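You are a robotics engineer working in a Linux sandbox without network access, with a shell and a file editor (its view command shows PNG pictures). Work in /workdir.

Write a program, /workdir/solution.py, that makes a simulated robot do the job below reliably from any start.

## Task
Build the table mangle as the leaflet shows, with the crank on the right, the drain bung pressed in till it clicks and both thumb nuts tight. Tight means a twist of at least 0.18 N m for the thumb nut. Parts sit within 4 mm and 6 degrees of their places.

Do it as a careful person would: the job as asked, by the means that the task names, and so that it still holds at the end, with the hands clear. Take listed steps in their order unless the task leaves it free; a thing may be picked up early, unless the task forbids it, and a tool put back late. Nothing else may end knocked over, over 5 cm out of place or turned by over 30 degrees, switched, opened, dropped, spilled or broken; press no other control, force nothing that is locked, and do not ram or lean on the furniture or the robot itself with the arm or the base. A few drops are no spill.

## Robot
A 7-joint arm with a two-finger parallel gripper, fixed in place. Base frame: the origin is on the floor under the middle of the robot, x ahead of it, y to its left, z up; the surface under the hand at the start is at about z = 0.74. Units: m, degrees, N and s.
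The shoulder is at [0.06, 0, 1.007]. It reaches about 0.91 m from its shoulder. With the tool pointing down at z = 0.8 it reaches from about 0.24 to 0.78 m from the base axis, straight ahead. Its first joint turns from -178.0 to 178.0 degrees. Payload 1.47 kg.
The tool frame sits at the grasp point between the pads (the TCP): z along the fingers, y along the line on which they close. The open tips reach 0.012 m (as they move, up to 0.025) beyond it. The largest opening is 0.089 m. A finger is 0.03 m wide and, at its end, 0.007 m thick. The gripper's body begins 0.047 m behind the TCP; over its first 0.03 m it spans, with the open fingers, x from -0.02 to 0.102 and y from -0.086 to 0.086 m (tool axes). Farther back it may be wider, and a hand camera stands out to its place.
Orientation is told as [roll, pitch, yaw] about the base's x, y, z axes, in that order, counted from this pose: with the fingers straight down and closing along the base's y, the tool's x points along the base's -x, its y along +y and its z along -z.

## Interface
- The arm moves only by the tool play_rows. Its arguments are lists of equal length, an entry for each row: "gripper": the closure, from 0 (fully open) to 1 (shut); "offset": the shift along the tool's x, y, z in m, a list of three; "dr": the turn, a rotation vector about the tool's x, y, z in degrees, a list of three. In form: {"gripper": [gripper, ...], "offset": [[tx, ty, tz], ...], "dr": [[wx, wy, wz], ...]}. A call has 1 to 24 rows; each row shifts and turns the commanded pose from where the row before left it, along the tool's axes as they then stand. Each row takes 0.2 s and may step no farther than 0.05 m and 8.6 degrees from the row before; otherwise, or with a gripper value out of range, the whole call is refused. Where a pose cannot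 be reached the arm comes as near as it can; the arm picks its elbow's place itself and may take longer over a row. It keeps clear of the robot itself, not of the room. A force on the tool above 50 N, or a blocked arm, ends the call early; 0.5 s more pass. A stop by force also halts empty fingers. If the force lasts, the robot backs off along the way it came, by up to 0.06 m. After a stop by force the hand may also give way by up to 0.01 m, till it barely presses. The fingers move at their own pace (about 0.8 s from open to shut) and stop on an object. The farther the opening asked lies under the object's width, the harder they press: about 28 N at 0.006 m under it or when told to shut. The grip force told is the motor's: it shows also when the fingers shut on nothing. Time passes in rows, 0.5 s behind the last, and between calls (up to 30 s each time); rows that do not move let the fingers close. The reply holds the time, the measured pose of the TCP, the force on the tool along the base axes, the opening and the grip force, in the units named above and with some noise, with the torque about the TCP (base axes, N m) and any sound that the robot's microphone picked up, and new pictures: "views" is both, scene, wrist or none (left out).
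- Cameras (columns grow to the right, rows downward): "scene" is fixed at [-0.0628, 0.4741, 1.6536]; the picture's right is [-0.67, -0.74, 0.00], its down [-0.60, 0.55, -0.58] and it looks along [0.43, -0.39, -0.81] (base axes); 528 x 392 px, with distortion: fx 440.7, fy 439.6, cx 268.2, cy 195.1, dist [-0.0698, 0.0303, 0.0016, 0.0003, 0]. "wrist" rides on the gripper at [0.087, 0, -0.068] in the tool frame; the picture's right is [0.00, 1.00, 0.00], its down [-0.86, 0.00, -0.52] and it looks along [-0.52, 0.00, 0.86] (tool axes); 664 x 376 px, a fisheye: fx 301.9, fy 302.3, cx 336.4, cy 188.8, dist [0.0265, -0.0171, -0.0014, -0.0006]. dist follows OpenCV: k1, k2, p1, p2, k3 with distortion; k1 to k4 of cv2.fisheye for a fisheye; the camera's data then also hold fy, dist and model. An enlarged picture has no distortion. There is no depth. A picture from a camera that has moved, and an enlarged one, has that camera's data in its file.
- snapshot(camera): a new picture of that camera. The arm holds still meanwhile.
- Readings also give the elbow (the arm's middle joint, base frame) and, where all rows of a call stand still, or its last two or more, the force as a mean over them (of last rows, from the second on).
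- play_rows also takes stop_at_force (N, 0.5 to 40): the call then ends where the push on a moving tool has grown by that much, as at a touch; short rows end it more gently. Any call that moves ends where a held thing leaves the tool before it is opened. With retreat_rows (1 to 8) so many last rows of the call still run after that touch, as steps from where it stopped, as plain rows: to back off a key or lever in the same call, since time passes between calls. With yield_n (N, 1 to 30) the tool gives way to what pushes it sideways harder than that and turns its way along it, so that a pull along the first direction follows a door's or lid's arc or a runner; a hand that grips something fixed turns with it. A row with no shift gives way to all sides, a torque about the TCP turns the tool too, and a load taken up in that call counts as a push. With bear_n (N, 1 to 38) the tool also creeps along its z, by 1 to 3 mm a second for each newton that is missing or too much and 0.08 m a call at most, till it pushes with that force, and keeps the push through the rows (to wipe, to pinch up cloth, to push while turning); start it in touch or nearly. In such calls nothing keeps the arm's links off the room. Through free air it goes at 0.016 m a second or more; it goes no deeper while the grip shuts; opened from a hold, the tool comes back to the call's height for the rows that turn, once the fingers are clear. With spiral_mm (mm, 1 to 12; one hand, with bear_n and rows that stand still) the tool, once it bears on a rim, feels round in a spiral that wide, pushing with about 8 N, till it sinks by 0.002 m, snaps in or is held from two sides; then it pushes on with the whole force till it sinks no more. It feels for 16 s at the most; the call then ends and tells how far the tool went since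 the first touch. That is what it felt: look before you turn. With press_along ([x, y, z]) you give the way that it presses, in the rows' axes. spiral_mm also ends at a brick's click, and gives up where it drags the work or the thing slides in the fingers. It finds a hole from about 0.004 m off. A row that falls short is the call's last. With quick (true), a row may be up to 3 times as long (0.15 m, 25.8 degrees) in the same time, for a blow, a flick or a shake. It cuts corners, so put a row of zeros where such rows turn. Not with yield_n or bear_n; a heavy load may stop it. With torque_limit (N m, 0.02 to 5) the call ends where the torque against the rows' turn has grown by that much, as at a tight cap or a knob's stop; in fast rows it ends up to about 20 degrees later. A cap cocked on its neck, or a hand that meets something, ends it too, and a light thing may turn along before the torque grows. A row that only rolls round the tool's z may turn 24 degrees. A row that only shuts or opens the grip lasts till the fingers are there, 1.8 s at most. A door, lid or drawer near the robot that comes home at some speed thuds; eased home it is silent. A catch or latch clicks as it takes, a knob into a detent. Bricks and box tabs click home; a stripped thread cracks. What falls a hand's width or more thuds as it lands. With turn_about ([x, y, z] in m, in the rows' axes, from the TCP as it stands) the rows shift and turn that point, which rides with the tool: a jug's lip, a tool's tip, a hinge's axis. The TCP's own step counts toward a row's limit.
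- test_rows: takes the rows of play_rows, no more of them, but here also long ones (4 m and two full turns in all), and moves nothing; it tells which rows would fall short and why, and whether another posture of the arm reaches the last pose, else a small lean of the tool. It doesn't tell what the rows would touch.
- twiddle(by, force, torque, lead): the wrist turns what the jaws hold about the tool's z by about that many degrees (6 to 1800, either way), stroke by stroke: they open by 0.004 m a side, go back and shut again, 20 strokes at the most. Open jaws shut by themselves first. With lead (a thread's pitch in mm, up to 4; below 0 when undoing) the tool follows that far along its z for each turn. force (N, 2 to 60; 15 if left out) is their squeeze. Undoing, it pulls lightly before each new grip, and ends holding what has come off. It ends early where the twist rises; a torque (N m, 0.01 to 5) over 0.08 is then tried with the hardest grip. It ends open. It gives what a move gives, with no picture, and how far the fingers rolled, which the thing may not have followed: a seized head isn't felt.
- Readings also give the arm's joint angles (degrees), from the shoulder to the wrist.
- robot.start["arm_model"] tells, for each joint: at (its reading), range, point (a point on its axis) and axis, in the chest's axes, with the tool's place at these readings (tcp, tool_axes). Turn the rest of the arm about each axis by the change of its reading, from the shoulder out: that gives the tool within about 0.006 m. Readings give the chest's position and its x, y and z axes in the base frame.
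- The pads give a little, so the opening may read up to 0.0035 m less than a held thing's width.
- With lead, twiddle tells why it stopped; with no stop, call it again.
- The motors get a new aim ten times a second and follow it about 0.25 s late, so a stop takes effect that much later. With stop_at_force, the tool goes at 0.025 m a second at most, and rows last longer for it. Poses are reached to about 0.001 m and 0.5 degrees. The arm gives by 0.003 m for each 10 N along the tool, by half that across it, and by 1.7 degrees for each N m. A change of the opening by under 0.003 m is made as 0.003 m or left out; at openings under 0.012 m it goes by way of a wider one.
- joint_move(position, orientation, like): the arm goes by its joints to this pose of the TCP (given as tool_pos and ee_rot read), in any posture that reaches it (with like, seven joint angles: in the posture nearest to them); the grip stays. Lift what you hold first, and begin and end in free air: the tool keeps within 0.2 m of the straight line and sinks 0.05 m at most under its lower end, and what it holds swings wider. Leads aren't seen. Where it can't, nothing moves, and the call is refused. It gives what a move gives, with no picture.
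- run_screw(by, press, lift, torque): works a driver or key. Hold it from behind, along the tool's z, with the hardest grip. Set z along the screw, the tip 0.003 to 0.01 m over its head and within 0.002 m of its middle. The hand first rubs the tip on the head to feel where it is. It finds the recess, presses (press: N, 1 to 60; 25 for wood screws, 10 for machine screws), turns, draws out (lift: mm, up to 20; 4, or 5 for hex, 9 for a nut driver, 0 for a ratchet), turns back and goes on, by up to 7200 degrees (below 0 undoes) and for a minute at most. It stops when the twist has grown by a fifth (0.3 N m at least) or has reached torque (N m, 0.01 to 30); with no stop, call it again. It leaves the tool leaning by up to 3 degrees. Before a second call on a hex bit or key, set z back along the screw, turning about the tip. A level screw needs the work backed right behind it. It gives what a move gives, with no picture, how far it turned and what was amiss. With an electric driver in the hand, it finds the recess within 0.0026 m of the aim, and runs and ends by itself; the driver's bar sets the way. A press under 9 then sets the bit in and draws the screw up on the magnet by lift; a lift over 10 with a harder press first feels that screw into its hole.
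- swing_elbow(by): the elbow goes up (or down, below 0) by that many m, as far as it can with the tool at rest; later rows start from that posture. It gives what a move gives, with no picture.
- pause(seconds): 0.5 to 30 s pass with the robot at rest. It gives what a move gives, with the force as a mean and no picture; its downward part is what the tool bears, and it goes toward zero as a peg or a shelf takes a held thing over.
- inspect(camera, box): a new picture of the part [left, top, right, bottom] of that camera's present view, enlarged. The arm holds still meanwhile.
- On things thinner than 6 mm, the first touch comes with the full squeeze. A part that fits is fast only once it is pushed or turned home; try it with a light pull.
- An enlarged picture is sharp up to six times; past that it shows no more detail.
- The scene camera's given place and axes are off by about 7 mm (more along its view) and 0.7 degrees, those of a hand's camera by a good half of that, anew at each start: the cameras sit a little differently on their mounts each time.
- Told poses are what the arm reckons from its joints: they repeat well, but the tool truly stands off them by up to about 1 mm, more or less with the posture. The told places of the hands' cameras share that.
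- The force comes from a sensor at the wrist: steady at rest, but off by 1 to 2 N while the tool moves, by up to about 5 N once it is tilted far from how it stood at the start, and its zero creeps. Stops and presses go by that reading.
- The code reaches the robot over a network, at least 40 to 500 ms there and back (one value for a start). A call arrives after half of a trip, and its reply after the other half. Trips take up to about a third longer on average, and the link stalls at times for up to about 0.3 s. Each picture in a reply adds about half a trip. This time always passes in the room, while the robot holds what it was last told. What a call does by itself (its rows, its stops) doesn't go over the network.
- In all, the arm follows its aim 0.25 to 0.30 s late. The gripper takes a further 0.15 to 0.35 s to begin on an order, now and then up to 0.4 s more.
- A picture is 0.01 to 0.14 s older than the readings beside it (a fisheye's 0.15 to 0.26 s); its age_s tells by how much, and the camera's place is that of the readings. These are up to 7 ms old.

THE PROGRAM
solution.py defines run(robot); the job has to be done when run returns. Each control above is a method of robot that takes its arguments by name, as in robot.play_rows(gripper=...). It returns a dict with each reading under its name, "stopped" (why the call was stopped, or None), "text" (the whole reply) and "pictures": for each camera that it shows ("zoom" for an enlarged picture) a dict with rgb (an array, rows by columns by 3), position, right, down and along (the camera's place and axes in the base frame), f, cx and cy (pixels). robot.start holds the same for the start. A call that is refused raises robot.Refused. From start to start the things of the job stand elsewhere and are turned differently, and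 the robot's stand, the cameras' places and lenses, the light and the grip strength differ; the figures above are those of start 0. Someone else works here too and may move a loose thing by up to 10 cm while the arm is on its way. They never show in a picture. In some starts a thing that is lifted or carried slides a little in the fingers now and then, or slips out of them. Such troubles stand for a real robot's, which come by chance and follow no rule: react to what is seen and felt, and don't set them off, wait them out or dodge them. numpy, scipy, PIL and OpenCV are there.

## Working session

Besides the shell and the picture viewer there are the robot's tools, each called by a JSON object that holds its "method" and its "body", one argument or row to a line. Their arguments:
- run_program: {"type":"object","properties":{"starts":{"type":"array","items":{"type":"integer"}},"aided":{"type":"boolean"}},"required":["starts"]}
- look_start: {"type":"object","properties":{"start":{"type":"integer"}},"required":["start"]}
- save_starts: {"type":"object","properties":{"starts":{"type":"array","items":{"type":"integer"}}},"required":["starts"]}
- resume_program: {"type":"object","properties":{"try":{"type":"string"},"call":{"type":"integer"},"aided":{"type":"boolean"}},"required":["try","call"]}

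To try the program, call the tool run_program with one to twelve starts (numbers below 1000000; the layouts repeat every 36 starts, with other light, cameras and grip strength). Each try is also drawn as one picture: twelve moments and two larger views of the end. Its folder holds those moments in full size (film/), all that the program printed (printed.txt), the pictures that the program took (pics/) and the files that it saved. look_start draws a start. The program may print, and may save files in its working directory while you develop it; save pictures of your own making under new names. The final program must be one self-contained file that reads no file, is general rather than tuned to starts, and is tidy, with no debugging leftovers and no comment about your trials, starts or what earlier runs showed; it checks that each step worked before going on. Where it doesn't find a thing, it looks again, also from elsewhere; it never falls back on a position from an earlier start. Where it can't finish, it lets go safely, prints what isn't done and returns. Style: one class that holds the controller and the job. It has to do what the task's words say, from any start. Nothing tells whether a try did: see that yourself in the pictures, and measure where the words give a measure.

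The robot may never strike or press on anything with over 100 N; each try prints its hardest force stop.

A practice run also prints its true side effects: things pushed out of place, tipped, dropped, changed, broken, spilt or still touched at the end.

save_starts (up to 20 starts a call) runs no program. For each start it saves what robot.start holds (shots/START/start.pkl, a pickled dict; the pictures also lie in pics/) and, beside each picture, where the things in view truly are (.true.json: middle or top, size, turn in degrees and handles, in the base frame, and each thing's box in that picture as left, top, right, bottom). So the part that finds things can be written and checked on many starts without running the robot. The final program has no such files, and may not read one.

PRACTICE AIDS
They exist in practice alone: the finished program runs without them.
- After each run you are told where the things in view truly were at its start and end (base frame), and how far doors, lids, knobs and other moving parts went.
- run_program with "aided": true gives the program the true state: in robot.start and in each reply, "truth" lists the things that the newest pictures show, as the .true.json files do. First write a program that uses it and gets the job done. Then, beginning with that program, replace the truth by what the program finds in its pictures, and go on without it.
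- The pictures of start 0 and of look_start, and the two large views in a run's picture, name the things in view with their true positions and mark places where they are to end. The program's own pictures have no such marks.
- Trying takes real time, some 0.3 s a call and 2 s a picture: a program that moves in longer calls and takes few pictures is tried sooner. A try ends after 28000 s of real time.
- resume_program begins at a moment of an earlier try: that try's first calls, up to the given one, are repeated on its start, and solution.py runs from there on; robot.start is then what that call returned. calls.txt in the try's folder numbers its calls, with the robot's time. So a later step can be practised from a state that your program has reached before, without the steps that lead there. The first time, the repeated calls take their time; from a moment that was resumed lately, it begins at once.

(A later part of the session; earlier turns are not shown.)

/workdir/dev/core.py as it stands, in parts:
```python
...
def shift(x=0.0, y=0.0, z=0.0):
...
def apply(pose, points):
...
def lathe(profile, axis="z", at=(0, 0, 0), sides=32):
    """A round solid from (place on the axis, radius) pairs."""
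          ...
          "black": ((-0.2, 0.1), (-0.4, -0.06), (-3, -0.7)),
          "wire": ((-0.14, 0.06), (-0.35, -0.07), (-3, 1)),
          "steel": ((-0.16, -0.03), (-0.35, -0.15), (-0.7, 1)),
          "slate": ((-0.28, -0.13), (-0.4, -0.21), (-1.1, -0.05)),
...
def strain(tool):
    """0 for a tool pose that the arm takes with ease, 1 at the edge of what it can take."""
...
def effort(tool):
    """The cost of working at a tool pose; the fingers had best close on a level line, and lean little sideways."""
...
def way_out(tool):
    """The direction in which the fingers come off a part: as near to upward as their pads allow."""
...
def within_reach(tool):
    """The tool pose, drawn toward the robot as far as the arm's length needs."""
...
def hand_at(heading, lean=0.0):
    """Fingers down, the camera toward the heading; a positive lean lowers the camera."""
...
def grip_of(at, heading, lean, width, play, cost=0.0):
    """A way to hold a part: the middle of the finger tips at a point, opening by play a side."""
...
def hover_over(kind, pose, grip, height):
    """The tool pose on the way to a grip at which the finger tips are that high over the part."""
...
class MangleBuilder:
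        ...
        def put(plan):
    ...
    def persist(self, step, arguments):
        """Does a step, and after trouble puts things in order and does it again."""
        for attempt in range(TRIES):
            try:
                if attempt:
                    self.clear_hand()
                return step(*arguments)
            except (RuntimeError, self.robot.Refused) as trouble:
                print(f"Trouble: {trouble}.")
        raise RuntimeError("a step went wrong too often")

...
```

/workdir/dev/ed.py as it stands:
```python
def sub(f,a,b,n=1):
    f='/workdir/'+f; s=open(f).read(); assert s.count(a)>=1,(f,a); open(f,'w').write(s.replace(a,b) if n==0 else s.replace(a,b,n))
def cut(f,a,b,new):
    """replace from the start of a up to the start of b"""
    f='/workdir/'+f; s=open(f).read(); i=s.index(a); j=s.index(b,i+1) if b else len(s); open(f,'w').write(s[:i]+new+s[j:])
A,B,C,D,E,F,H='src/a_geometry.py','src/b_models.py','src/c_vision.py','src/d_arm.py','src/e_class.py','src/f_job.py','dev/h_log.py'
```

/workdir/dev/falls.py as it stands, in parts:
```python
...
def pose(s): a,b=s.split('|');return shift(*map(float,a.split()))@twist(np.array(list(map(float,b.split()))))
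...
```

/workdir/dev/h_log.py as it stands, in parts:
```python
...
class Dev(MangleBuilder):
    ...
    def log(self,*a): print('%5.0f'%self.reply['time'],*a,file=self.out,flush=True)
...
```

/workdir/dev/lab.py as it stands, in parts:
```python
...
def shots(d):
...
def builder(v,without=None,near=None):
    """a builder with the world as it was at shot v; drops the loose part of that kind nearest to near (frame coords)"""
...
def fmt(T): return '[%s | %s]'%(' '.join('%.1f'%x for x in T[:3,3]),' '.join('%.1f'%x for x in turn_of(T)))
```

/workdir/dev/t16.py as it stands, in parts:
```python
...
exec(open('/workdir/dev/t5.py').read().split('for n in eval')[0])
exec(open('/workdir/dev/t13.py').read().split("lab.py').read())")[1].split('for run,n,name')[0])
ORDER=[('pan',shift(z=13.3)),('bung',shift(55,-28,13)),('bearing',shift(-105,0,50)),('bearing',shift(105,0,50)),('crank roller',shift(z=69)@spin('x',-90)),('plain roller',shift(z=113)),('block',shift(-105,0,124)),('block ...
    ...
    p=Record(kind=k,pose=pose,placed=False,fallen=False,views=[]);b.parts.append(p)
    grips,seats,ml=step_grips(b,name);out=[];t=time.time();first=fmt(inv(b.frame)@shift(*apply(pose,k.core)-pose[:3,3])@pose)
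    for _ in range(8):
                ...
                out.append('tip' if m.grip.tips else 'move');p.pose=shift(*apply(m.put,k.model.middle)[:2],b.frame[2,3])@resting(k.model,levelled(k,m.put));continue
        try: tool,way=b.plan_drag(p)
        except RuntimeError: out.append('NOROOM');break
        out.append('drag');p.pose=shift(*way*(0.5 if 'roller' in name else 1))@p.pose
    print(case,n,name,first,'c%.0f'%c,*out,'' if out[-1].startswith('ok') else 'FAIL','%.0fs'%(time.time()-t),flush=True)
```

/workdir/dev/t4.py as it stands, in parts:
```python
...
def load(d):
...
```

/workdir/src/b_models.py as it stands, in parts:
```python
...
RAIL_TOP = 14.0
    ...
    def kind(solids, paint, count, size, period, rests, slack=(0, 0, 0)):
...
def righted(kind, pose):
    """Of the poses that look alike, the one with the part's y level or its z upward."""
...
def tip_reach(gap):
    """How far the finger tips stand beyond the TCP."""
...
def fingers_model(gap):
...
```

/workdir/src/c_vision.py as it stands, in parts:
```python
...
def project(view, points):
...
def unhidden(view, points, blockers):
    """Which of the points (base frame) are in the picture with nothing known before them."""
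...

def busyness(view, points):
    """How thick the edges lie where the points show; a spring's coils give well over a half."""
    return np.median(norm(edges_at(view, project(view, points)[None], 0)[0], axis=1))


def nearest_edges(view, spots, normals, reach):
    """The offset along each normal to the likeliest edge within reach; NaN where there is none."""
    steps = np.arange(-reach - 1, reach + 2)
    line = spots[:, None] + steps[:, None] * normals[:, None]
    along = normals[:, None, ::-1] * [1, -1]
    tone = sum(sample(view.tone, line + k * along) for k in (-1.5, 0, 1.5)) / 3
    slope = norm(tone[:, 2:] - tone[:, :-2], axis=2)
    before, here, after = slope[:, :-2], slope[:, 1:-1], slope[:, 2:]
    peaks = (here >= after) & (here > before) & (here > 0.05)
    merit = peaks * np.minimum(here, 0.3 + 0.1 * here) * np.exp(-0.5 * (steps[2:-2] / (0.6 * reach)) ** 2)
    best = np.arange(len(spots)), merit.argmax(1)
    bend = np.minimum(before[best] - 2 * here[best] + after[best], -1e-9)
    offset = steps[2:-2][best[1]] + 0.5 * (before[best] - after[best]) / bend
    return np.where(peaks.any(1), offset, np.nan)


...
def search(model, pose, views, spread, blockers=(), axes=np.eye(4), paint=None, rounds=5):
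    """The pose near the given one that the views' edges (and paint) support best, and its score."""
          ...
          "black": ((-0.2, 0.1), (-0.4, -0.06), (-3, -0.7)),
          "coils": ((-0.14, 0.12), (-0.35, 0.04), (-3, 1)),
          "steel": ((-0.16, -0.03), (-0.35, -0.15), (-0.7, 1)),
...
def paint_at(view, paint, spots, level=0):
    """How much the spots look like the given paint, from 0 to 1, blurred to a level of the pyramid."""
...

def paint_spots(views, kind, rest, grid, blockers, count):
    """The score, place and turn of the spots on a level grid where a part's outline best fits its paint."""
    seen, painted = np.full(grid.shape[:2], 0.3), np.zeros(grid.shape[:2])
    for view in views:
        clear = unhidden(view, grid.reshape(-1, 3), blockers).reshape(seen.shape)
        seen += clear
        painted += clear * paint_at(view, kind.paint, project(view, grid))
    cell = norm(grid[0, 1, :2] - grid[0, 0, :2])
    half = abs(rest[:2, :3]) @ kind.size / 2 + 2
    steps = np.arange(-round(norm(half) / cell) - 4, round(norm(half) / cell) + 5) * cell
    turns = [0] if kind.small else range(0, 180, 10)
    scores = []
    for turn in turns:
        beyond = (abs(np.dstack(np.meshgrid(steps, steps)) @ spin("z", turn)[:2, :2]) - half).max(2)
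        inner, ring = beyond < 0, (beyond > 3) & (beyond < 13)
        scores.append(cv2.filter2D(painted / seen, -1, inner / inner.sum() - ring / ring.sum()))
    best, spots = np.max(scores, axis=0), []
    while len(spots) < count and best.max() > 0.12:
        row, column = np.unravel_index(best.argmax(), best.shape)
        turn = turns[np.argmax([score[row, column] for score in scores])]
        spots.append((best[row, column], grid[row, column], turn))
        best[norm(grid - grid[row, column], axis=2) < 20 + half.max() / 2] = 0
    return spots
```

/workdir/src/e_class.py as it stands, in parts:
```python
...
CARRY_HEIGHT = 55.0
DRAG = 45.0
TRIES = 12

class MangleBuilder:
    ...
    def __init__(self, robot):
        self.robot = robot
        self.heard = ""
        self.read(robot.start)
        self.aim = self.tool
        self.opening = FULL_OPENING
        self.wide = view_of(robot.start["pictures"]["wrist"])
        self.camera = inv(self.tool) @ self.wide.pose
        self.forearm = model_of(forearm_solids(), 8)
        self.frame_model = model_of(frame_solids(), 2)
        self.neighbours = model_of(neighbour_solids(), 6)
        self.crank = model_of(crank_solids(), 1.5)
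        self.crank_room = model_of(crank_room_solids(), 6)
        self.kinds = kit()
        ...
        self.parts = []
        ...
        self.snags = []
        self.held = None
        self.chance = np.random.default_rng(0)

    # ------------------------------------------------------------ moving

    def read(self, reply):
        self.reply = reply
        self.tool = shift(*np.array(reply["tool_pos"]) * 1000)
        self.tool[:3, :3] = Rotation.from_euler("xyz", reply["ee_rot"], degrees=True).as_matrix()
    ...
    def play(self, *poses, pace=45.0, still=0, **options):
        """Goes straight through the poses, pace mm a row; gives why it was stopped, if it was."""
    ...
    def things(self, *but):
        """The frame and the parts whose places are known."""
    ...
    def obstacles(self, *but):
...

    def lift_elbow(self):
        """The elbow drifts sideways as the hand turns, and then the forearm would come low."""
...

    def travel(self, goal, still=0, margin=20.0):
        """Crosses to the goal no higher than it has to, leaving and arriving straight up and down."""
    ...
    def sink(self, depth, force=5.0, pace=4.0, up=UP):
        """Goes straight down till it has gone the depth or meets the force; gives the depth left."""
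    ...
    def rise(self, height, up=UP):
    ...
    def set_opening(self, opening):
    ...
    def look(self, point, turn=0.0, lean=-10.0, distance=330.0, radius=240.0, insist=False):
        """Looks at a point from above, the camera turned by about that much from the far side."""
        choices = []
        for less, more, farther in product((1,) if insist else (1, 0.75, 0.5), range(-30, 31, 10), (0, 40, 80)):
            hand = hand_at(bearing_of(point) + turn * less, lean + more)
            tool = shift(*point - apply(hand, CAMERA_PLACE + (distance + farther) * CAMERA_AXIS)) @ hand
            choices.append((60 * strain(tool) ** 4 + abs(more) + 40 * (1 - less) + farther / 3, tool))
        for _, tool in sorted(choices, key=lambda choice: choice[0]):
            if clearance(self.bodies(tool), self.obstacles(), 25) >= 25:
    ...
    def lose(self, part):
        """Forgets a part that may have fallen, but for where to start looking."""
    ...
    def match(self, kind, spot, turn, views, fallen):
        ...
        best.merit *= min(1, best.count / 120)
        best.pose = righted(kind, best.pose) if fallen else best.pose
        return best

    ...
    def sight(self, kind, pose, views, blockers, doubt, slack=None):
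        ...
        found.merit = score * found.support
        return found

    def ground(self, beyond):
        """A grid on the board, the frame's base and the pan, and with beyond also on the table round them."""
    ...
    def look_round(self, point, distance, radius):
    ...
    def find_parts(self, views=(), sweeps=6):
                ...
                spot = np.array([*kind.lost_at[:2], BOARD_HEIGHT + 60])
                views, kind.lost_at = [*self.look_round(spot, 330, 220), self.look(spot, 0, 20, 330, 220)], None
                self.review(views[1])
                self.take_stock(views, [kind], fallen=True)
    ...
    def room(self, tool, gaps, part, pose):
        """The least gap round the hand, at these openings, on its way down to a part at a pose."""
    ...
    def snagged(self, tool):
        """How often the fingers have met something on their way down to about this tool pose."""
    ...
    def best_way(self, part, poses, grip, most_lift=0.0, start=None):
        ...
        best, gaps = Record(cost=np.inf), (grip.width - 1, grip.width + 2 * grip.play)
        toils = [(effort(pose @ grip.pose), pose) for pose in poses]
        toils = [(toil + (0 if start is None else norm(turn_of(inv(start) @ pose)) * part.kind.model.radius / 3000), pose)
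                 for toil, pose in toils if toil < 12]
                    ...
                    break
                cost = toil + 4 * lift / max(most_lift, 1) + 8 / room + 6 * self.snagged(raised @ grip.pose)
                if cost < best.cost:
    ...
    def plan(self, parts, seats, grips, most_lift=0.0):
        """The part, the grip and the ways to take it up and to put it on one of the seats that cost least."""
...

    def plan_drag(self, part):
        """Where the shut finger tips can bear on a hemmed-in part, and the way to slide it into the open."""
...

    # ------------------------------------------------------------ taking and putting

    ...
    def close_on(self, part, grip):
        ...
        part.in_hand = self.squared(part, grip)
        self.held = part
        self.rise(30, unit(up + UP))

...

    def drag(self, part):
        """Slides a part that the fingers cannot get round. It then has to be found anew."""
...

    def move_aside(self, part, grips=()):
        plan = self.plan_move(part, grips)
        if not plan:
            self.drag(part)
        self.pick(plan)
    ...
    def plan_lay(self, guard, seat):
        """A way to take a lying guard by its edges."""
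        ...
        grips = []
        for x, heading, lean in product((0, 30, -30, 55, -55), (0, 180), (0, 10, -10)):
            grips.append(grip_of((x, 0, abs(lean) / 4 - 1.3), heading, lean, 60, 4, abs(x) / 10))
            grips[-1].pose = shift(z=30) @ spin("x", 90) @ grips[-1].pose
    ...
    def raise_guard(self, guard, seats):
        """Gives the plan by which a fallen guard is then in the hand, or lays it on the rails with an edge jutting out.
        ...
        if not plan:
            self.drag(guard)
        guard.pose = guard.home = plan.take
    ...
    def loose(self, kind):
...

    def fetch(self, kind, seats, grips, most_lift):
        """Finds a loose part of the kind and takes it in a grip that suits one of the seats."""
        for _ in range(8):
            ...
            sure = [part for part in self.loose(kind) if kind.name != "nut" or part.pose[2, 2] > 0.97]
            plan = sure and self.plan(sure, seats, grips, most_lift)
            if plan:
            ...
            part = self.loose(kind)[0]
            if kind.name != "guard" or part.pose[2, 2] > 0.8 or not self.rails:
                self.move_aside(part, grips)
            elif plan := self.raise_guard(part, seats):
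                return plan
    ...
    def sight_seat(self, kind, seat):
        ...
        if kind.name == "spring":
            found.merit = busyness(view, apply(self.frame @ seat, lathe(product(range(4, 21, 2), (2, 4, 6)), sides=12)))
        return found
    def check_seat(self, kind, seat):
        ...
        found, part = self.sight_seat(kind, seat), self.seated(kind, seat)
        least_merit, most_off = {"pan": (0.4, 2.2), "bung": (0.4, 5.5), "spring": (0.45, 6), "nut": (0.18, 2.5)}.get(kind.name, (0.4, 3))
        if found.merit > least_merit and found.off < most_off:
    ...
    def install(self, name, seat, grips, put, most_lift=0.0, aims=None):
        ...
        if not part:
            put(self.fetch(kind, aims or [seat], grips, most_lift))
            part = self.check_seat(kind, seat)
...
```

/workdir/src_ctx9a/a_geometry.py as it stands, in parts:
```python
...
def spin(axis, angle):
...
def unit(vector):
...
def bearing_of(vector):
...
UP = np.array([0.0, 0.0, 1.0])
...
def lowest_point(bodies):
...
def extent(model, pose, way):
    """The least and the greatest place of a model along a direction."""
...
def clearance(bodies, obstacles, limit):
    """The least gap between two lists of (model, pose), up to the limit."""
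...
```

```bash
cd /workdir; cat > /tmp/e3.py <<'EOF'
exec(open('/workdir/dev/ed.py').read())
sub(C,'paint_at(view, kind.paint, project(view, grid))','paint_at(view, "coils" if kind.paint == "wire" else kind.paint, project(view, grid))')
sub(C,'''          "coils":''','''          "wire": ((-0.14, 0.06), (-0.35, -0.07), (-3, 1)),\n          "coils":''')
sub(B,'"coils"','"wire"')
sub(C,'''def paint_spots''','''def coiling(views, pose, blockers):
    """How much the views look like a spring's coils where one at the pose would show; about 0.7 if it is there."""
    points = apply(pose, lathe(product(range(4, 19, 2), (2, 4, 6)), sides=12))
    shares = [paint_at(view, "coils", project(view, points)[None])[0][unhidden(view, points, blockers)] for view in views]
    return np.concatenate(shares).sum() / max(sum(map(len, shares)), 100)


def paint_spots''')
sub(E,'''        best.pose = righted(kind, best.pose) if fallen else best.pose
''','''        if fallen and kind.name == "spring":
            best.merit += 0.8 * (coiling(views, best.pose, blockers) - 0.45)
        best.pose = righted(kind, best.pose) if fallen else best.pose
''')
EOF
python3 /tmp/e3.py; cat > /tmp/v.py <<'EOF'
exec(open('/workdir/dev/lab.py').read())
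import re
for d in sorted(glob.glob('/workdir/runs/03[1-4]*')):
    if not os.path.exists(d+'/shots.pkl'): continue
    V=shots(os.path.basename(d));L=open(d+'/log.txt').read().split('\n');r=[]
    for l in L:
        m=re.search(r'seat spring pic (\d+) merit ([\d.]+).*\[(\S+)',l)
        if m and len(r)<8:
            v=V[int(m[1])];b=builder(v);P=b.frame@shift(105*np.sign(float(m[3])),0,148);bl=[x for x in b.things() if x[0] is not b.kinds['spring'].model]
            r.append('%s:%.2f/%.2f'%(m[2],coiling([v],P,bl),coiling([v],P,[])))
    print(d[-11:],*r)
EOF
(python3 dev/t18.py spring > /tmp/r1.txt &  python3 /tmp/v.py > /tmp/r2.txt; wait); cat /tmp/r1.txt /tmp/r2.txt
```

```text
033_start37 spring OK  [[244.0, 3.0, 7.0]] 0.94* 5s
034_start39 spring OK  [[6.0, 97.0, 9.0]] 0.81* 5s
034_start40 spring OK  [[-85.0, 110.0, 9.0]] 1.14* 5s
034_start44 spring OK  [[-122.0, 89.0, 4.0]] 0.80* 3s
034_start47 spring OK  [[-131.0, 87.0, 5.0]] 0.70* 4s
031_start22
031_start24
031_start25 0.68:0.75/0.69 0.71:0.85/0.85
031_start26
031_start27 0.64:0.73/0.64 0.74:0.84/0.85
031_start29 0.69:0.82/0.77 0.72:0.82/0.82
031_start30
031_start31 0.29:0.06/0.09 0.28:0.06/0.08 0.26:0.07/0.09 0.25:0.06/0.08 0.25:0.06/0.08 0.30:0.07/0.08 0.27:0.06/0.08
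032_start22
032_start24
032_start26
032_start30
033_start34 0.73:0.86/0.83 0.66:0.83/0.82
033_start35 0.64:0.71/0.63 0.71:0.83/0.83
033_start37 0.67:0.64/0.63 0.16:0.10/0.14
033_start38
033_start41
033_start43 0.66:0.74/0.71 0.69:0.90/0.91
033_start45 0.67:0.62/0.54 0.66:0.70/0.67
033_start50 0.71:0.74/0.72 0.70:0.84/0.82
034_start39 0.31:0.06/0.08 0.69:0.77/0.72
034_start40 0.23:0.08/0.10 0.22:0.08/0.10 0.68:0.77/0.70 0.71:0.84/0.84
034_start41
034_start42 0.73:0.83/0.79 0.70:0.82/0.83
034_start44 0.21:0.09/0.12 0.69:0.80/0.76
034_start46
034_start47 0.24:0.11/0.14
034_start50
```

```bash
cd /workdir; sed -n '/^def lowest_point/,$p' src/a_geometry.py; cat > /tmp/e4.py <<'EOF'
exec(open('/workdir/dev/ed.py').read())
cut(C,'def busyness','def nearest_edges','')
sub(F,'busyness','busyness') if 0 else None
cut(E,'            found.merit = busyness(','        return found\n\n    def check_seat','            found.merit = coiling([view], self.frame @ seat, blockers)\n')
sub(E,'"spring": (0.45, 6)','"spring": (0.35, 6)')
# looking
sub(E,'''range(-30, 31, 10), (0, 40, 80)):''','''range(-60, 31, 10), (0, 40, 80)):''')
sub(E,'''            choices.append((60 * strain(tool) ** 4 + abs(more) + 40 * (1 - less) + farther / 3, tool))
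''','''            toil = 60 * strain(tool) ** 4 + 100 * (strain(tool) > 0.95) + 10 * self.whim()
            choices.append((toil + abs(more) + 40 * (1 - less) + farther / 3, within_reach(tool)))
''')
sub(E,'''        self.held = None
        self.chance = np.random.default_rng(0)
''','''        self.held = None
        self.attempt = 0
        self.chance = np.random.default_rng(0)

    def whim(self):
        """A random extra cost that grows as a step goes wrong, so that it is not tried the same way again."""
        return self.chance.uniform(0, min(self.attempt, 5))
''')
sub(E,'''8 / room + 6 * self.snagged(raised @ grip.pose)''','''8 / room + 6 * self.snagged(raised @ grip.pose) + whim''')
sub(E,'''        toils = [(effort(pose @ grip.pose), pose) for pose in poses]
''','''        toils, whim = [(effort(pose @ grip.pose), pose) for pose in poses], 0.5 * self.whim()
''')
sub(F,'''        for attempt in range(TRIES):
            try:
                if attempt:''','''        for self.attempt in range(TRIES):
            try:
                if self.attempt:''')
sub(E,'''                views, kind.lost_at = [*self.look_round(spot, 330, 220), self.look(spot, 0, 20, 330, 220)], None
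''','''                views = [*self.look_round(spot, 330, 220), self.look(spot, 0, 20, 330, 220)]
''')
sub(E,'''        self.held = part
        self.rise(30, unit(up + UP))''','''        self.held, part.kind.lost_at = part, None
        self.rise(30, unit(up + UP))''')
# pushing
cut(E,'    def plan_drag','    # ------------------------------------------------------------ taking','''    def touch_at(self, part, tips, way):
        """The tool pose at which the shut tips, coming down from there, first meet something.

        Gives nothing if the hand has no room there or on its way on.
        """
        tool, things = tips @ shift(z=-tip_reach(0)), [(part.kind.model, part.pose), *self.obstacles(part)]
        if effort(tool) > 12:
            return None
        for _ in range(12):
            fingers = [(fingers_model(0), tool)]
            gap = clearance(fingers, things, lowest_point(fingers) - self.frame[2, 3] - 0.3)
            if gap < 2.2:
                break
            tool = shift(z=1.8 - gap) @ tool
        slides = [shift(*share * way) for share in (0, 0.5, 1)]
        if all(self.room(slide @ tool, [0], part, slide @ part.pose) > 1 for slide in slides):
            return tool
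        return None

    def plan_push(self, part):
        """Where the shut tips can come down behind a hemmed-in part, and the way to push it into the open."""
        model, others, choices = part.kind.model, self.obstacles(part), []
        middle, (bottom, top) = apply(part.pose, part.kind.core), extent(model, part.pose, UP)
        least = clearance([(model, part.pose)], others, 1) - 1.5
        for heading, length in product(range(0, 360, 15), (45, 22)):
            axes = shift(*middle[:2], top + 20) @ spin("z", heading)
            way, skin = length * axes[:3, 0], apply(inv(axes) @ part.pose, model.skin)
            rooms = [clearance([(model, shift(*share * way) @ part.pose)], others, 40) for share in (0.1, 0.3, 0.6, 1)]
            x, y, _ = apply(inv(self.frame), middle + way)
            if min(rooms) < least or abs(x) > 380 or not -110 < y < 170:
                continue
            for aside in np.array([0, 0.6, -0.6]) * abs(skin[:, 1]).max():
                rear = skin[abs(skin[:, 1] - aside) < 10, 0].min(initial=0)
                choices += [(abs(lean) / 15 + abs(aside) / 20 - rooms[-1] / 5 - back / 8 + self.chance.uniform(0, 5),
                             way, axes @ shift(rear - back, aside) @ hand_at(turn, lean))
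                            for turn, lean, back in product((0, 90, 180, 270), (0, 25, -25, 45, -45), (-2, 4, 11, 19))]
        best, deepest = None, 0
        for _, way, tips in sorted(choices, key=lambda choice: choice[0])[:500]:
            tool = self.touch_at(part, tips, way)
            if tool is not None:
                fingers = [(fingers_model(0), shift(*0.5 * way) @ shift(z=-2) @ tool)]
                bite = min(top - lowest_point(fingers), -3 * clearance(fingers, [(model, part.pose)], 1))
                if bite > deepest:
                    best, deepest = (tool, way), bite
                if bite > min(8, top - bottom - 1):
                    break
        return best

    def plan_press(self, part):
        """Where the shut tips can press on the highest end of a part."""
        skin = apply(part.pose, part.kind.model.skin)
        skin = skin[np.argsort(-skin[:, 2])][:len(skin) // 12]
        heading = bearing_of(self.frame[:3, 0])
        for spot, roll, turn in product(skin[::1 + len(skin) // 40], (0, 25, -25), (0, 90, 180, 270)):
            tool = self.touch_at(part, shift(*spot + 8 * UP) @ hand_at(heading + turn) @ spin("x", roll), -10 * UP)
            if tool is not None:
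                return tool, -30 * UP
        return None

''')
cut(E,'    def drag(self','    def move_aside','''    def shove(self, part, plan):
        """Pushes a part that the fingers cannot get round. It then has to be found anew."""
        self.lose(part)
        if not plan:
            self.misses.append((part.kind, apply(part.pose, part.kind.core)))
            raise RuntimeError(f"the hand has no room to get at the {part.kind.name}")
        tool, way = plan
        up = way_out(tool)
        self.set_opening(0)
        self.travel(hover_over(part.kind, part.pose, Record(pose=inv(part.pose) @ tool, width=0), 10), still=2)
        self.sink((self.tool - tool)[:3, 3] @ up + 5, force=2.5, pace=2, up=up)
        self.play(shift(*way) @ self.tool, pace=3, stop_at_force=10)
        self.play(shift(*-0.08 * way) @ self.tool, shift(*50 * up - 0.08 * way) @ self.tool, pace=10)
        raise RuntimeError(f"the {part.kind.name} had to be pushed")

''')
sub(E,'self.drag(part)','self.shove(part, self.plan_push(part))')
sub(E,'self.drag(guard)','self.shove(guard, self.plan_push(guard))')
sub(E,'DRAG = 45.0\n','')
sub(E,'def fetch(self, kind, seats, grips, most_lift):\n        """Finds a loose part of the kind and takes it in a grip that suits one of the seats."""','def fetch(self, kind, seat, aims, grips, most_lift):\n        """Finds a loose part of the kind and takes it in a grip that suits one of the aims."""')
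sub(E,'plan = sure and self.plan(sure, seats, grips, most_lift)','plan = sure and self.plan(sure, aims, grips, most_lift)')
sub(E,'''            if kind.name != "guard" or part.pose[2, 2] > 0.8 or not self.rails:
                self.move_aside(part, grips)
            elif plan := self.raise_guard(part, seats):''','''            off = apply(part.pose, kind.core) - apply(self.frame @ seat, kind.core)
            if norm(off[:2]) < 8 and part.pose[2, 2] > 0.95:
                self.shove(part, self.plan_press(part))
            elif kind.name != "guard" or part.pose[2, 2] > 0.8 or not self.rails:
                self.move_aside(part, grips)
            elif plan := self.raise_guard(part, aims):''')
sub(E,'put(self.fetch(kind, aims or [seat], grips, most_lift))','put(self.fetch(kind, seat, aims or [seat], grips, most_lift))')
sub(E,'''        for x, heading, lean in product((0, 30, -30, 55, -55), (0, 180), (0, 10, -10)):
            grips.append(grip_of((x, 0, abs(lean) / 4 - 1.3), heading, lean, 60, 4, abs(x) / 10))''','''        for x, heading, lean, play in product((0, 30, -30, 55, -55), (0, 180), (0, 10, -10), (4, 2)):
            grips.append(grip_of((x, 0, abs(lean) / 4 - 1.3), heading, lean, 60, play, abs(x) / 10 + 4 - play))''')
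cut(H,'    def plan_drag','    def lift_elbow','''    def plan_push(self,part):
        t=time.time();p=super().plan_push(part); self.log('  PUSH aside',self.F(part.pose),p and ('tool',self.F(p[0]),(p[1]@self.frame[:3,:3]).round()),'%.1fs'%(time.time()-t)); return p
    def plan_press(self,part):
        t=time.time();p=super().plan_press(part); self.log('  PRESS aside',self.F(part.pose),p and ('tool',self.F(p[0])),'%.1fs'%(time.time()-t)); return p
''')
sub('dev/t13.py','''            try: tool,way=b.plan_drag(p)
            except RuntimeError as e: print('   ',e,time.time()-t);break
''','''            q=b.plan_push(p)
            if not q: print('   no push',time.time()-t);break
            tool,way=q
''')
sub('dev/t16.py','''        try: tool,way=b.plan_drag(p)
        except RuntimeError: out.append('NOROOM');break
''','''        q=b.plan_push(p)
        if not q: out.append('NOROOM');break
        tool,way=q
''')
sub('dev/t16.py',"    grips,seats,ml=step_grips","    b.move_aside=lambda *a:0;grips,seats,ml=step_grips")
EOF
python3 /tmp/e4.py; cat > /tmp/v.py <<'EOF'
exec(open('/workdir/dev/lab.py').read())
for run,n,name,f in (('034_start42',97,'guard','plan_push'),('034_start39',46,'bung','plan_push'),('034_start39',86,'bung','plan_push'),('034_start40',200,'guard','plan_press')):
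    b=builder(shots(run)[n]);S=pickle.load(open(glob.glob('/workdir/runs/'+run)[0]+'/state_0.pkl','rb'));b.rails=S['rails']
    p=b.loose(b.kinds[name])[0];t=time.time();q=getattr(b,f)(p)
    print(run,fmt(inv(b.frame)@p.pose),q and (fmt(inv(b.frame)@q[0]),'tips',apply(inv(b.frame)@q[0],[0,0,25]).round(),(q[1]@b.frame[:3,:3]).round()),'%.1f'%(time.time()-t))
    if name=='guard' and f=='plan_push': print(b.plan_lay(p,inv(b.frame)@b.rails[0][1]@shift(0,24,RAIL_TOP+2.5)@spin('x',90)))
EOF
python3 /tmp/v.py
```

```text
def lowest_point(bodies):
    return min(apply(pose, corners)[:, 2].min() for model, pose in bodies for corners in model.corners)


def extent(model, pose, way):
    """The least and the greatest place of a model along a direction."""
    places = apply(pose, np.vstack(model.corners)) @ way
    return places.min(), places.max()


def resting(model, pose):
    """The pose shifted so that the model lies on z = 0 with its middle over the origin."""
    return shift(*-apply(pose, model.middle)[:2], -lowest_point([(model, pose)])) @ pose


def clearance(bodies, obstacles, limit):
    """The least gap between two lists of (model, pose), up to the limit."""
    for (model, pose), (other, other_pose) in product(bodies, obstacles):
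        between = inv(other_pose) @ pose
        if norm(apply(between, model.middle) - other.middle) < model.radius + other.radius + limit:
            limit = distance_to(other, apply(between, model.skin), limit)
            limit = distance_to(model, apply(inv(between), other.skin), limit)
    return limit

034_start42 [109.8 123.9 1.4 | -0.4 -126.7 -126.8] ('[214.9 126.0 26.5 | 23.3 178.5 0.0]', 'tips', array([215., 126.,   1.]), array([-21.,   6.,   0.])) 3.4
None
034_start39 [56.5 -27.4 26.1 | 125.6 -3.7 125.6] ('[65.2 -52.5 59.8 | -19.8 153.9 4.4]', 'tips', array([ 75., -50.,  37.]), array([-11.,  44.,   0.])) 5.9
034_start39 [46.8 -14.9 19.8 | 53.8 -4.3 162.6] ('[50.0 -39.8 64.5 | -19.7 153.9 4.4]', 'tips', array([ 60., -37.,  42.]), array([-6., 21.,  0.])) 4.2
034_start40 [2.3 57.9 25.9 | -0.4 -6.4 0.1] ('[80.1 70.2 119.4 | -0.0 -175.7 39.0]', 'tips', array([80., 60., 97.]), array([  0.,   0., -30.])) 0.1
```

```bash
cd /workdir; wc -l src/*; ls runs | tail -5; cat src/f_job.py
```

```text
   173 src/a_geometry.py
   213 src/b_models.py
   264 src/c_vision.py
   173 src/d_arm.py
   948 src/e_class.py
   219 src/f_job.py
     5 src/z_run.py
  1995 total
034_start44
034_start46
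034_start47
034_start50
035_start39
    # ------------------------------------------------------------ the leaflet's steps

    def fit_plainly(self, name, seat, grips, entry, slack=1.5, most_lift=0.0, guided=None, rise=40):
        """Installs a part that goes straight down onto its seat; from the height guided on, it cannot stray."""
        def put(plan):
            self.insert(plan, entry, slack if guided is None else guided - plan.lift)
            self.release(plan, rise)
        return self.install(name, seat, grips, put, most_lift)

    def fit_pan(self):
        """The pan comes in from behind, over the guard's sockets and between the posts."""
        def slide_in(plan):
            self.insert(plan, 28, 2.5, margin=4)
            self.release(plan, 40)

        grips = [grip_of((x * ahead, 0, 6 + abs(lean) / 4), heading, lean, 86, 1.4, abs(x + 26) / 5)
                 for (heading, ahead), x, lean in product(((0, 1), (180, -1)), (-26, -32), (0, -10, 10))]
        self.install("pan", shift(z=13.3), grips, slide_in)

    def fit_bung(self):
        """The bung topples easily, so a steeply leaning hand takes it as it lies and sets it in."""
        pan = next(part for part in self.parts if part.kind.name == "pan")
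        seat = inv(self.frame) @ pan.pose @ shift(*DRAIN, -0.5)
        bung = self.fit_plainly("bung", seat, [grip_of((7, 0, 13.5), 0, 33, 17, 2.5)], 4, 2.5, 3, rise=25)
        self.press_bung(bung)
        if not self.check_seat(bung.kind, seat) or "snap" not in self.heard:
            raise RuntimeError("the bung has not clicked home")

    def press_bung(self, bung):
        """Presses the bung straight home with the flat of the shut finger tips."""
        pushes = []
        for x, y in product((-11, -8, 8, 11), (0, -2.5, 2.5)):
            push = grip_of((x, y, 26), 0, 0, 0, 0, abs(x) / 5 + abs(y) / 5)
            way = self.best_way(bung, [bung.pose @ spin("z", turn) for turn in range(0, 360, 5)], push)
            if way.cost < np.inf:
                pushes.append((way.cost + push.cost, way.pose @ push.pose))
        if not pushes:
            raise RuntimeError("the hand has no room to press the bung")
        goal = min(pushes, key=lambda push: push[0])[1]
        self.set_opening(0)
        self.travel(shift(z=12) @ goal)
        self.settle(shift(z=7) @ goal, 0.6)
        if self.sink(9, pace=2) < 7:
            for force in (15, 25, 32, 38):
                if "snap" not in self.heard:
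                    self.bear(force, 10)
        self.play(shift(z=45) @ self.aim, pace=8)

    def fit_bearing(self, side):
        """The hand has no room far down the posts, so the bearing slides the last of the way."""
        grips = [grip_of((0, y, 16), 90, lean, 25, play, abs(y) / 8 + 4 - play)
                 for y, lean, play in product((0, -6, 6), (0, -10, 10, -20, 20), (4, 2.5))]
        self.fit_plainly("bearing", shift(side * POST_X, 0, 50), grips, POST_TOP - 50,
                         most_lift=64, guided=95, rise=100)

    def fit_roller(self, name, height, rolls):
        """Sets a roller into the slots; the hand may take it from any of these angles round its axis."""
        def lower(plan):
            self.insert(plan, POST_TOP + 15 - height, 2.5)
            self.release(plan, 60)

        grips = []
        for roll, (heading, ahead), x, z, lean in product(rolls, ((0, 1), (180, -1)), (-26, 0), (-18, -10),
                                                          range(-20, 21, 10)):
            grips.append(grip_of((x * ahead, 0, z), heading, lean, 44, 5, abs(x + 26) / 10 + (z + 18) / 2))
            grips[-1].pose = spin("x", -roll) @ grips[-1].pose
        seats = [shift(z=height) @ spin("x", roll) for roll in rolls]
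        return self.install(name, seats[0], grips, lower, aims=seats)

    def fit_crank_roller(self):
        for part in [part for part in self.parts if part.kind.small and not part.placed]:
            if clearance([(part.kind.model, part.pose)], [(self.crank_room, self.frame)], 1) < 1:
                self.move_aside(part)
        roller = self.fit_roller("crank roller", 69, range(-20, 340, 20))
        for _ in range(3):
            angle = self.crank_angle(roller)
            if abs(angle) < 4 or abs(angle) > 115:
                return
            self.lower_crank(angle)

    def crank_angle(self, roller):
        """Looks how far the handle stands from hanging straight down; toward the back is positive."""
        view = self.look(apply(self.frame, [150, 0, 50]), -85, 20, 260, 90)
        blockers, guesses = self.things(roller), []
        for angle in range(-180, 180, 15):
            pose = self.frame @ shift(z=69) @ spin("x", angle - 90)
            guesses.append(search(self.crank, pose, [view], (2, 0, 0, 9, 0, 0), blockers, self.frame @ shift(z=69),
                                  rounds=3))
        roller.pose = max(guesses, key=lambda guess: guess[1])[0]
        handle = (inv(self.frame) @ roller.pose)[:3, 1]
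        return np.degrees(np.arctan2(handle[1], -handle[2]))

    def lower_crank(self, angle):
        """Eases the handle down with the shut fingers till it hangs as in the leaflet."""
        side = np.sign(angle)
        hand = spin("y", 12) @ hand_at(90) @ shift(z=-tip_reach(0))
        way = [self.frame @ shift(162, side * (21 + CRANK_RADIUS * np.sin(turn)), 62 - CRANK_RADIUS * np.cos(turn)) @ hand
               for turn in np.radians(np.linspace(abs(angle) + 20, 0, 7))]
        self.set_opening(0)
        self.travel(shift(z=20) @ way[0])
        self.play(*way, pace=5, stop_at_force=8)
        self.move(shift(*15 * side * self.frame[:3, 1]) @ self.aim, pace=8)
        self.rise(70)

    def fit_plain_roller(self):
        self.fit_roller("plain roller", 113, (0, -25, 25))

    def fit_block(self, side):
        grips = [grip_of((0, y, 14), 90, lean, 25, play, abs(y) / 4 + 4 - play)
                 for y, lean, play in product((0, -6, 6), (0, -10, 10, -20, 20), (4, 2.5))]
        self.fit_plainly("block", shift(side * POST_X, 0, 124), grips, POST_TOP - 124, most_lift=4, guided=20, rise=60)

    def fit_spring(self, side):
        grips = [grip_of((x, 0, 16.5), 0, lean, 15.6, 3, abs(x) / 4) for x, lean in product((0, -5, 5), (0, -8, 8))]
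        self.fit_plainly("spring", shift(side * POST_X, 0, 148), grips, POST_TOP - 148, most_lift=7.7)

    def fit_bar(self):
        grips = [grip_of((x, 0, z + abs(lean) / 4), 0, lean, 56, 4, abs(x) / 5 + (z + 5) / 2)
                 for x, z, lean in product((0, 15, -15, 30, -30), (-5, 2), range(-40, 41, 10))]
        self.fit_plainly("bar", shift(z=POST_TOP), grips, STUD_TOP - POST_TOP)

    def fit_nut(self, side):
        def screw_on(plan):
            self.insert(plan, STUD_TOP - 190, 2)
            self.held = None
            plan.part.pose, plan.part.placed = self.frame @ seat, True
            self.tighten()
            self.rise(40)

        seat = shift(side * POST_X, side * STUD_Y, POST_TOP + 12)
        grips = [grip_of((0, 0, 4), 0, 0, 29.5, play, 4 - play) for play in (4, 2.5)]
        self.install("nut", seat, grips, screw_on, aims=[shift(z=7) @ seat])

    def tighten(self):
        """Turns the nut between the fingers till it is tight."""
        for _ in range(5):
            self.read(self.robot.twiddle(by=1800, force=15, torque=NUT_TWIST, lead=1.0))
            self.aim, self.opening = self.tool, self.gap
            if "torque asked for" in str(self.reply["stopped"]):
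                return
        raise RuntimeError("the nut does not tighten")

    def fit_guard(self):
        """The bar is in an upright hand's way, so the guard enters leaning back and slides home."""
        def slip_in(plan):
            def tool_at(x, y, z, lean, drawn=0):
                guard = shift(x, SLOT_Y + y, z) @ spin("x", -lean) @ shift(z=drawn) @ inv(behind) @ plan.seat
                return self.frame @ guard @ inv(plan.part.in_hand)

            self.bring(tool_at(0, 22, 56, 15))
            for x, y in SECOND_TRIES:
                self.move(tool_at(0, 2, 53, 15), pace=10, still=3)
                self.line_up()
                self.settle(tool_at(x, y, 44, 14), 0.35)
                self.play(tool_at(x, y - 0.7, 33, 11.5), pace=2, stop_at_force=5)
                self.move(self.aim, still=2)
                self.line_up()
                ends = apply(inv(self.frame) @ self.tool @ plan.part.in_hand, [(-85, 0, 0), (85, 0, 0)])
                if ends[:, 2].max() < 36:
                    break
            else:
                raise RuntimeError("the guard does not go in")
            self.held = None
            self.set_opening(12)
            plan.part.pose, plan.part.placed = self.frame @ seat, True
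            drawn = 50 - apply(inv(plan.part.in_hand), [0, 0, tip_reach(self.gap)])[2]
            self.play(tool_at(x, y - 1, 33, 14, drawn), tool_at(x, y - 18, 35.5, 22, drawn),
                      pace=3, still=3, stop_at_force=5)
            self.move(tool_at(x, y + 5, 80, 22, drawn), pace=10)

        seat, behind = shift(0, SLOT_Y, 13), shift(0, SLOT_Y + 27, 48) @ spin("x", -12)
        grips = [grip_of((x, 0, 35), 0, lean, 5, 3.5, abs(x) / 10) for x, lean in product((0, 25, -25), range(-20, 21, 10))]
        self.install("guard", seat, grips, slip_in, aims=[behind])

    def steps(self):
        return [("the drip pan", self.fit_pan, ()),
                ("the drain bung", self.fit_bung, ()),
                ("the left bearing", self.fit_bearing, (-1,)),
                ("the right bearing", self.fit_bearing, (1,)),
                ("the crank roller", self.fit_crank_roller, ()),
                ("the plain roller", self.fit_plain_roller, ()),
                ("the left pressure block", self.fit_block, (-1,)),
                ("the right pressure block", self.fit_block, (1,)),
                ("the left spring", self.fit_spring, (-1,)),
                ("the right spring", self.fit_spring, (1,)),
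                ("the top bar", self.fit_bar, ()),
                ("the left thumb nut", self.fit_nut, (-1,)),
                ("the right thumb nut", self.fit_nut, (1,)),
                ("the splash guard", self.fit_guard, ())]

    def persist(self, step, arguments):
        """Does a step, and after trouble puts things in order and does it again."""
        for self.attempt in range(TRIES):
            try:
                if self.attempt:
                    self.clear_hand()
                return step(*arguments)
            except (RuntimeError, self.robot.Refused) as trouble:
                print(f"Trouble: {trouble}.")
        raise RuntimeError("a step went wrong too often")

    def withdraw(self):
        """Leaves the hand empty and high over the table."""
        try:
            self.clear_hand()
        except (RuntimeError, self.robot.Refused) as trouble:
            print(f"Trouble while withdrawing: {trouble}.")

    def build(self):
        steps = self.steps()
        try:
            self.survey()
            while steps:
                self.persist(*steps[0][1:])
                del steps[0]
            print("The mangle is built.")
        except (RuntimeError, self.robot.Refused) as trouble:
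            print(f"Stopped: {trouble}. Not done: {', '.join(name for name, _, _ in steps)}.")
        self.withdraw()
```

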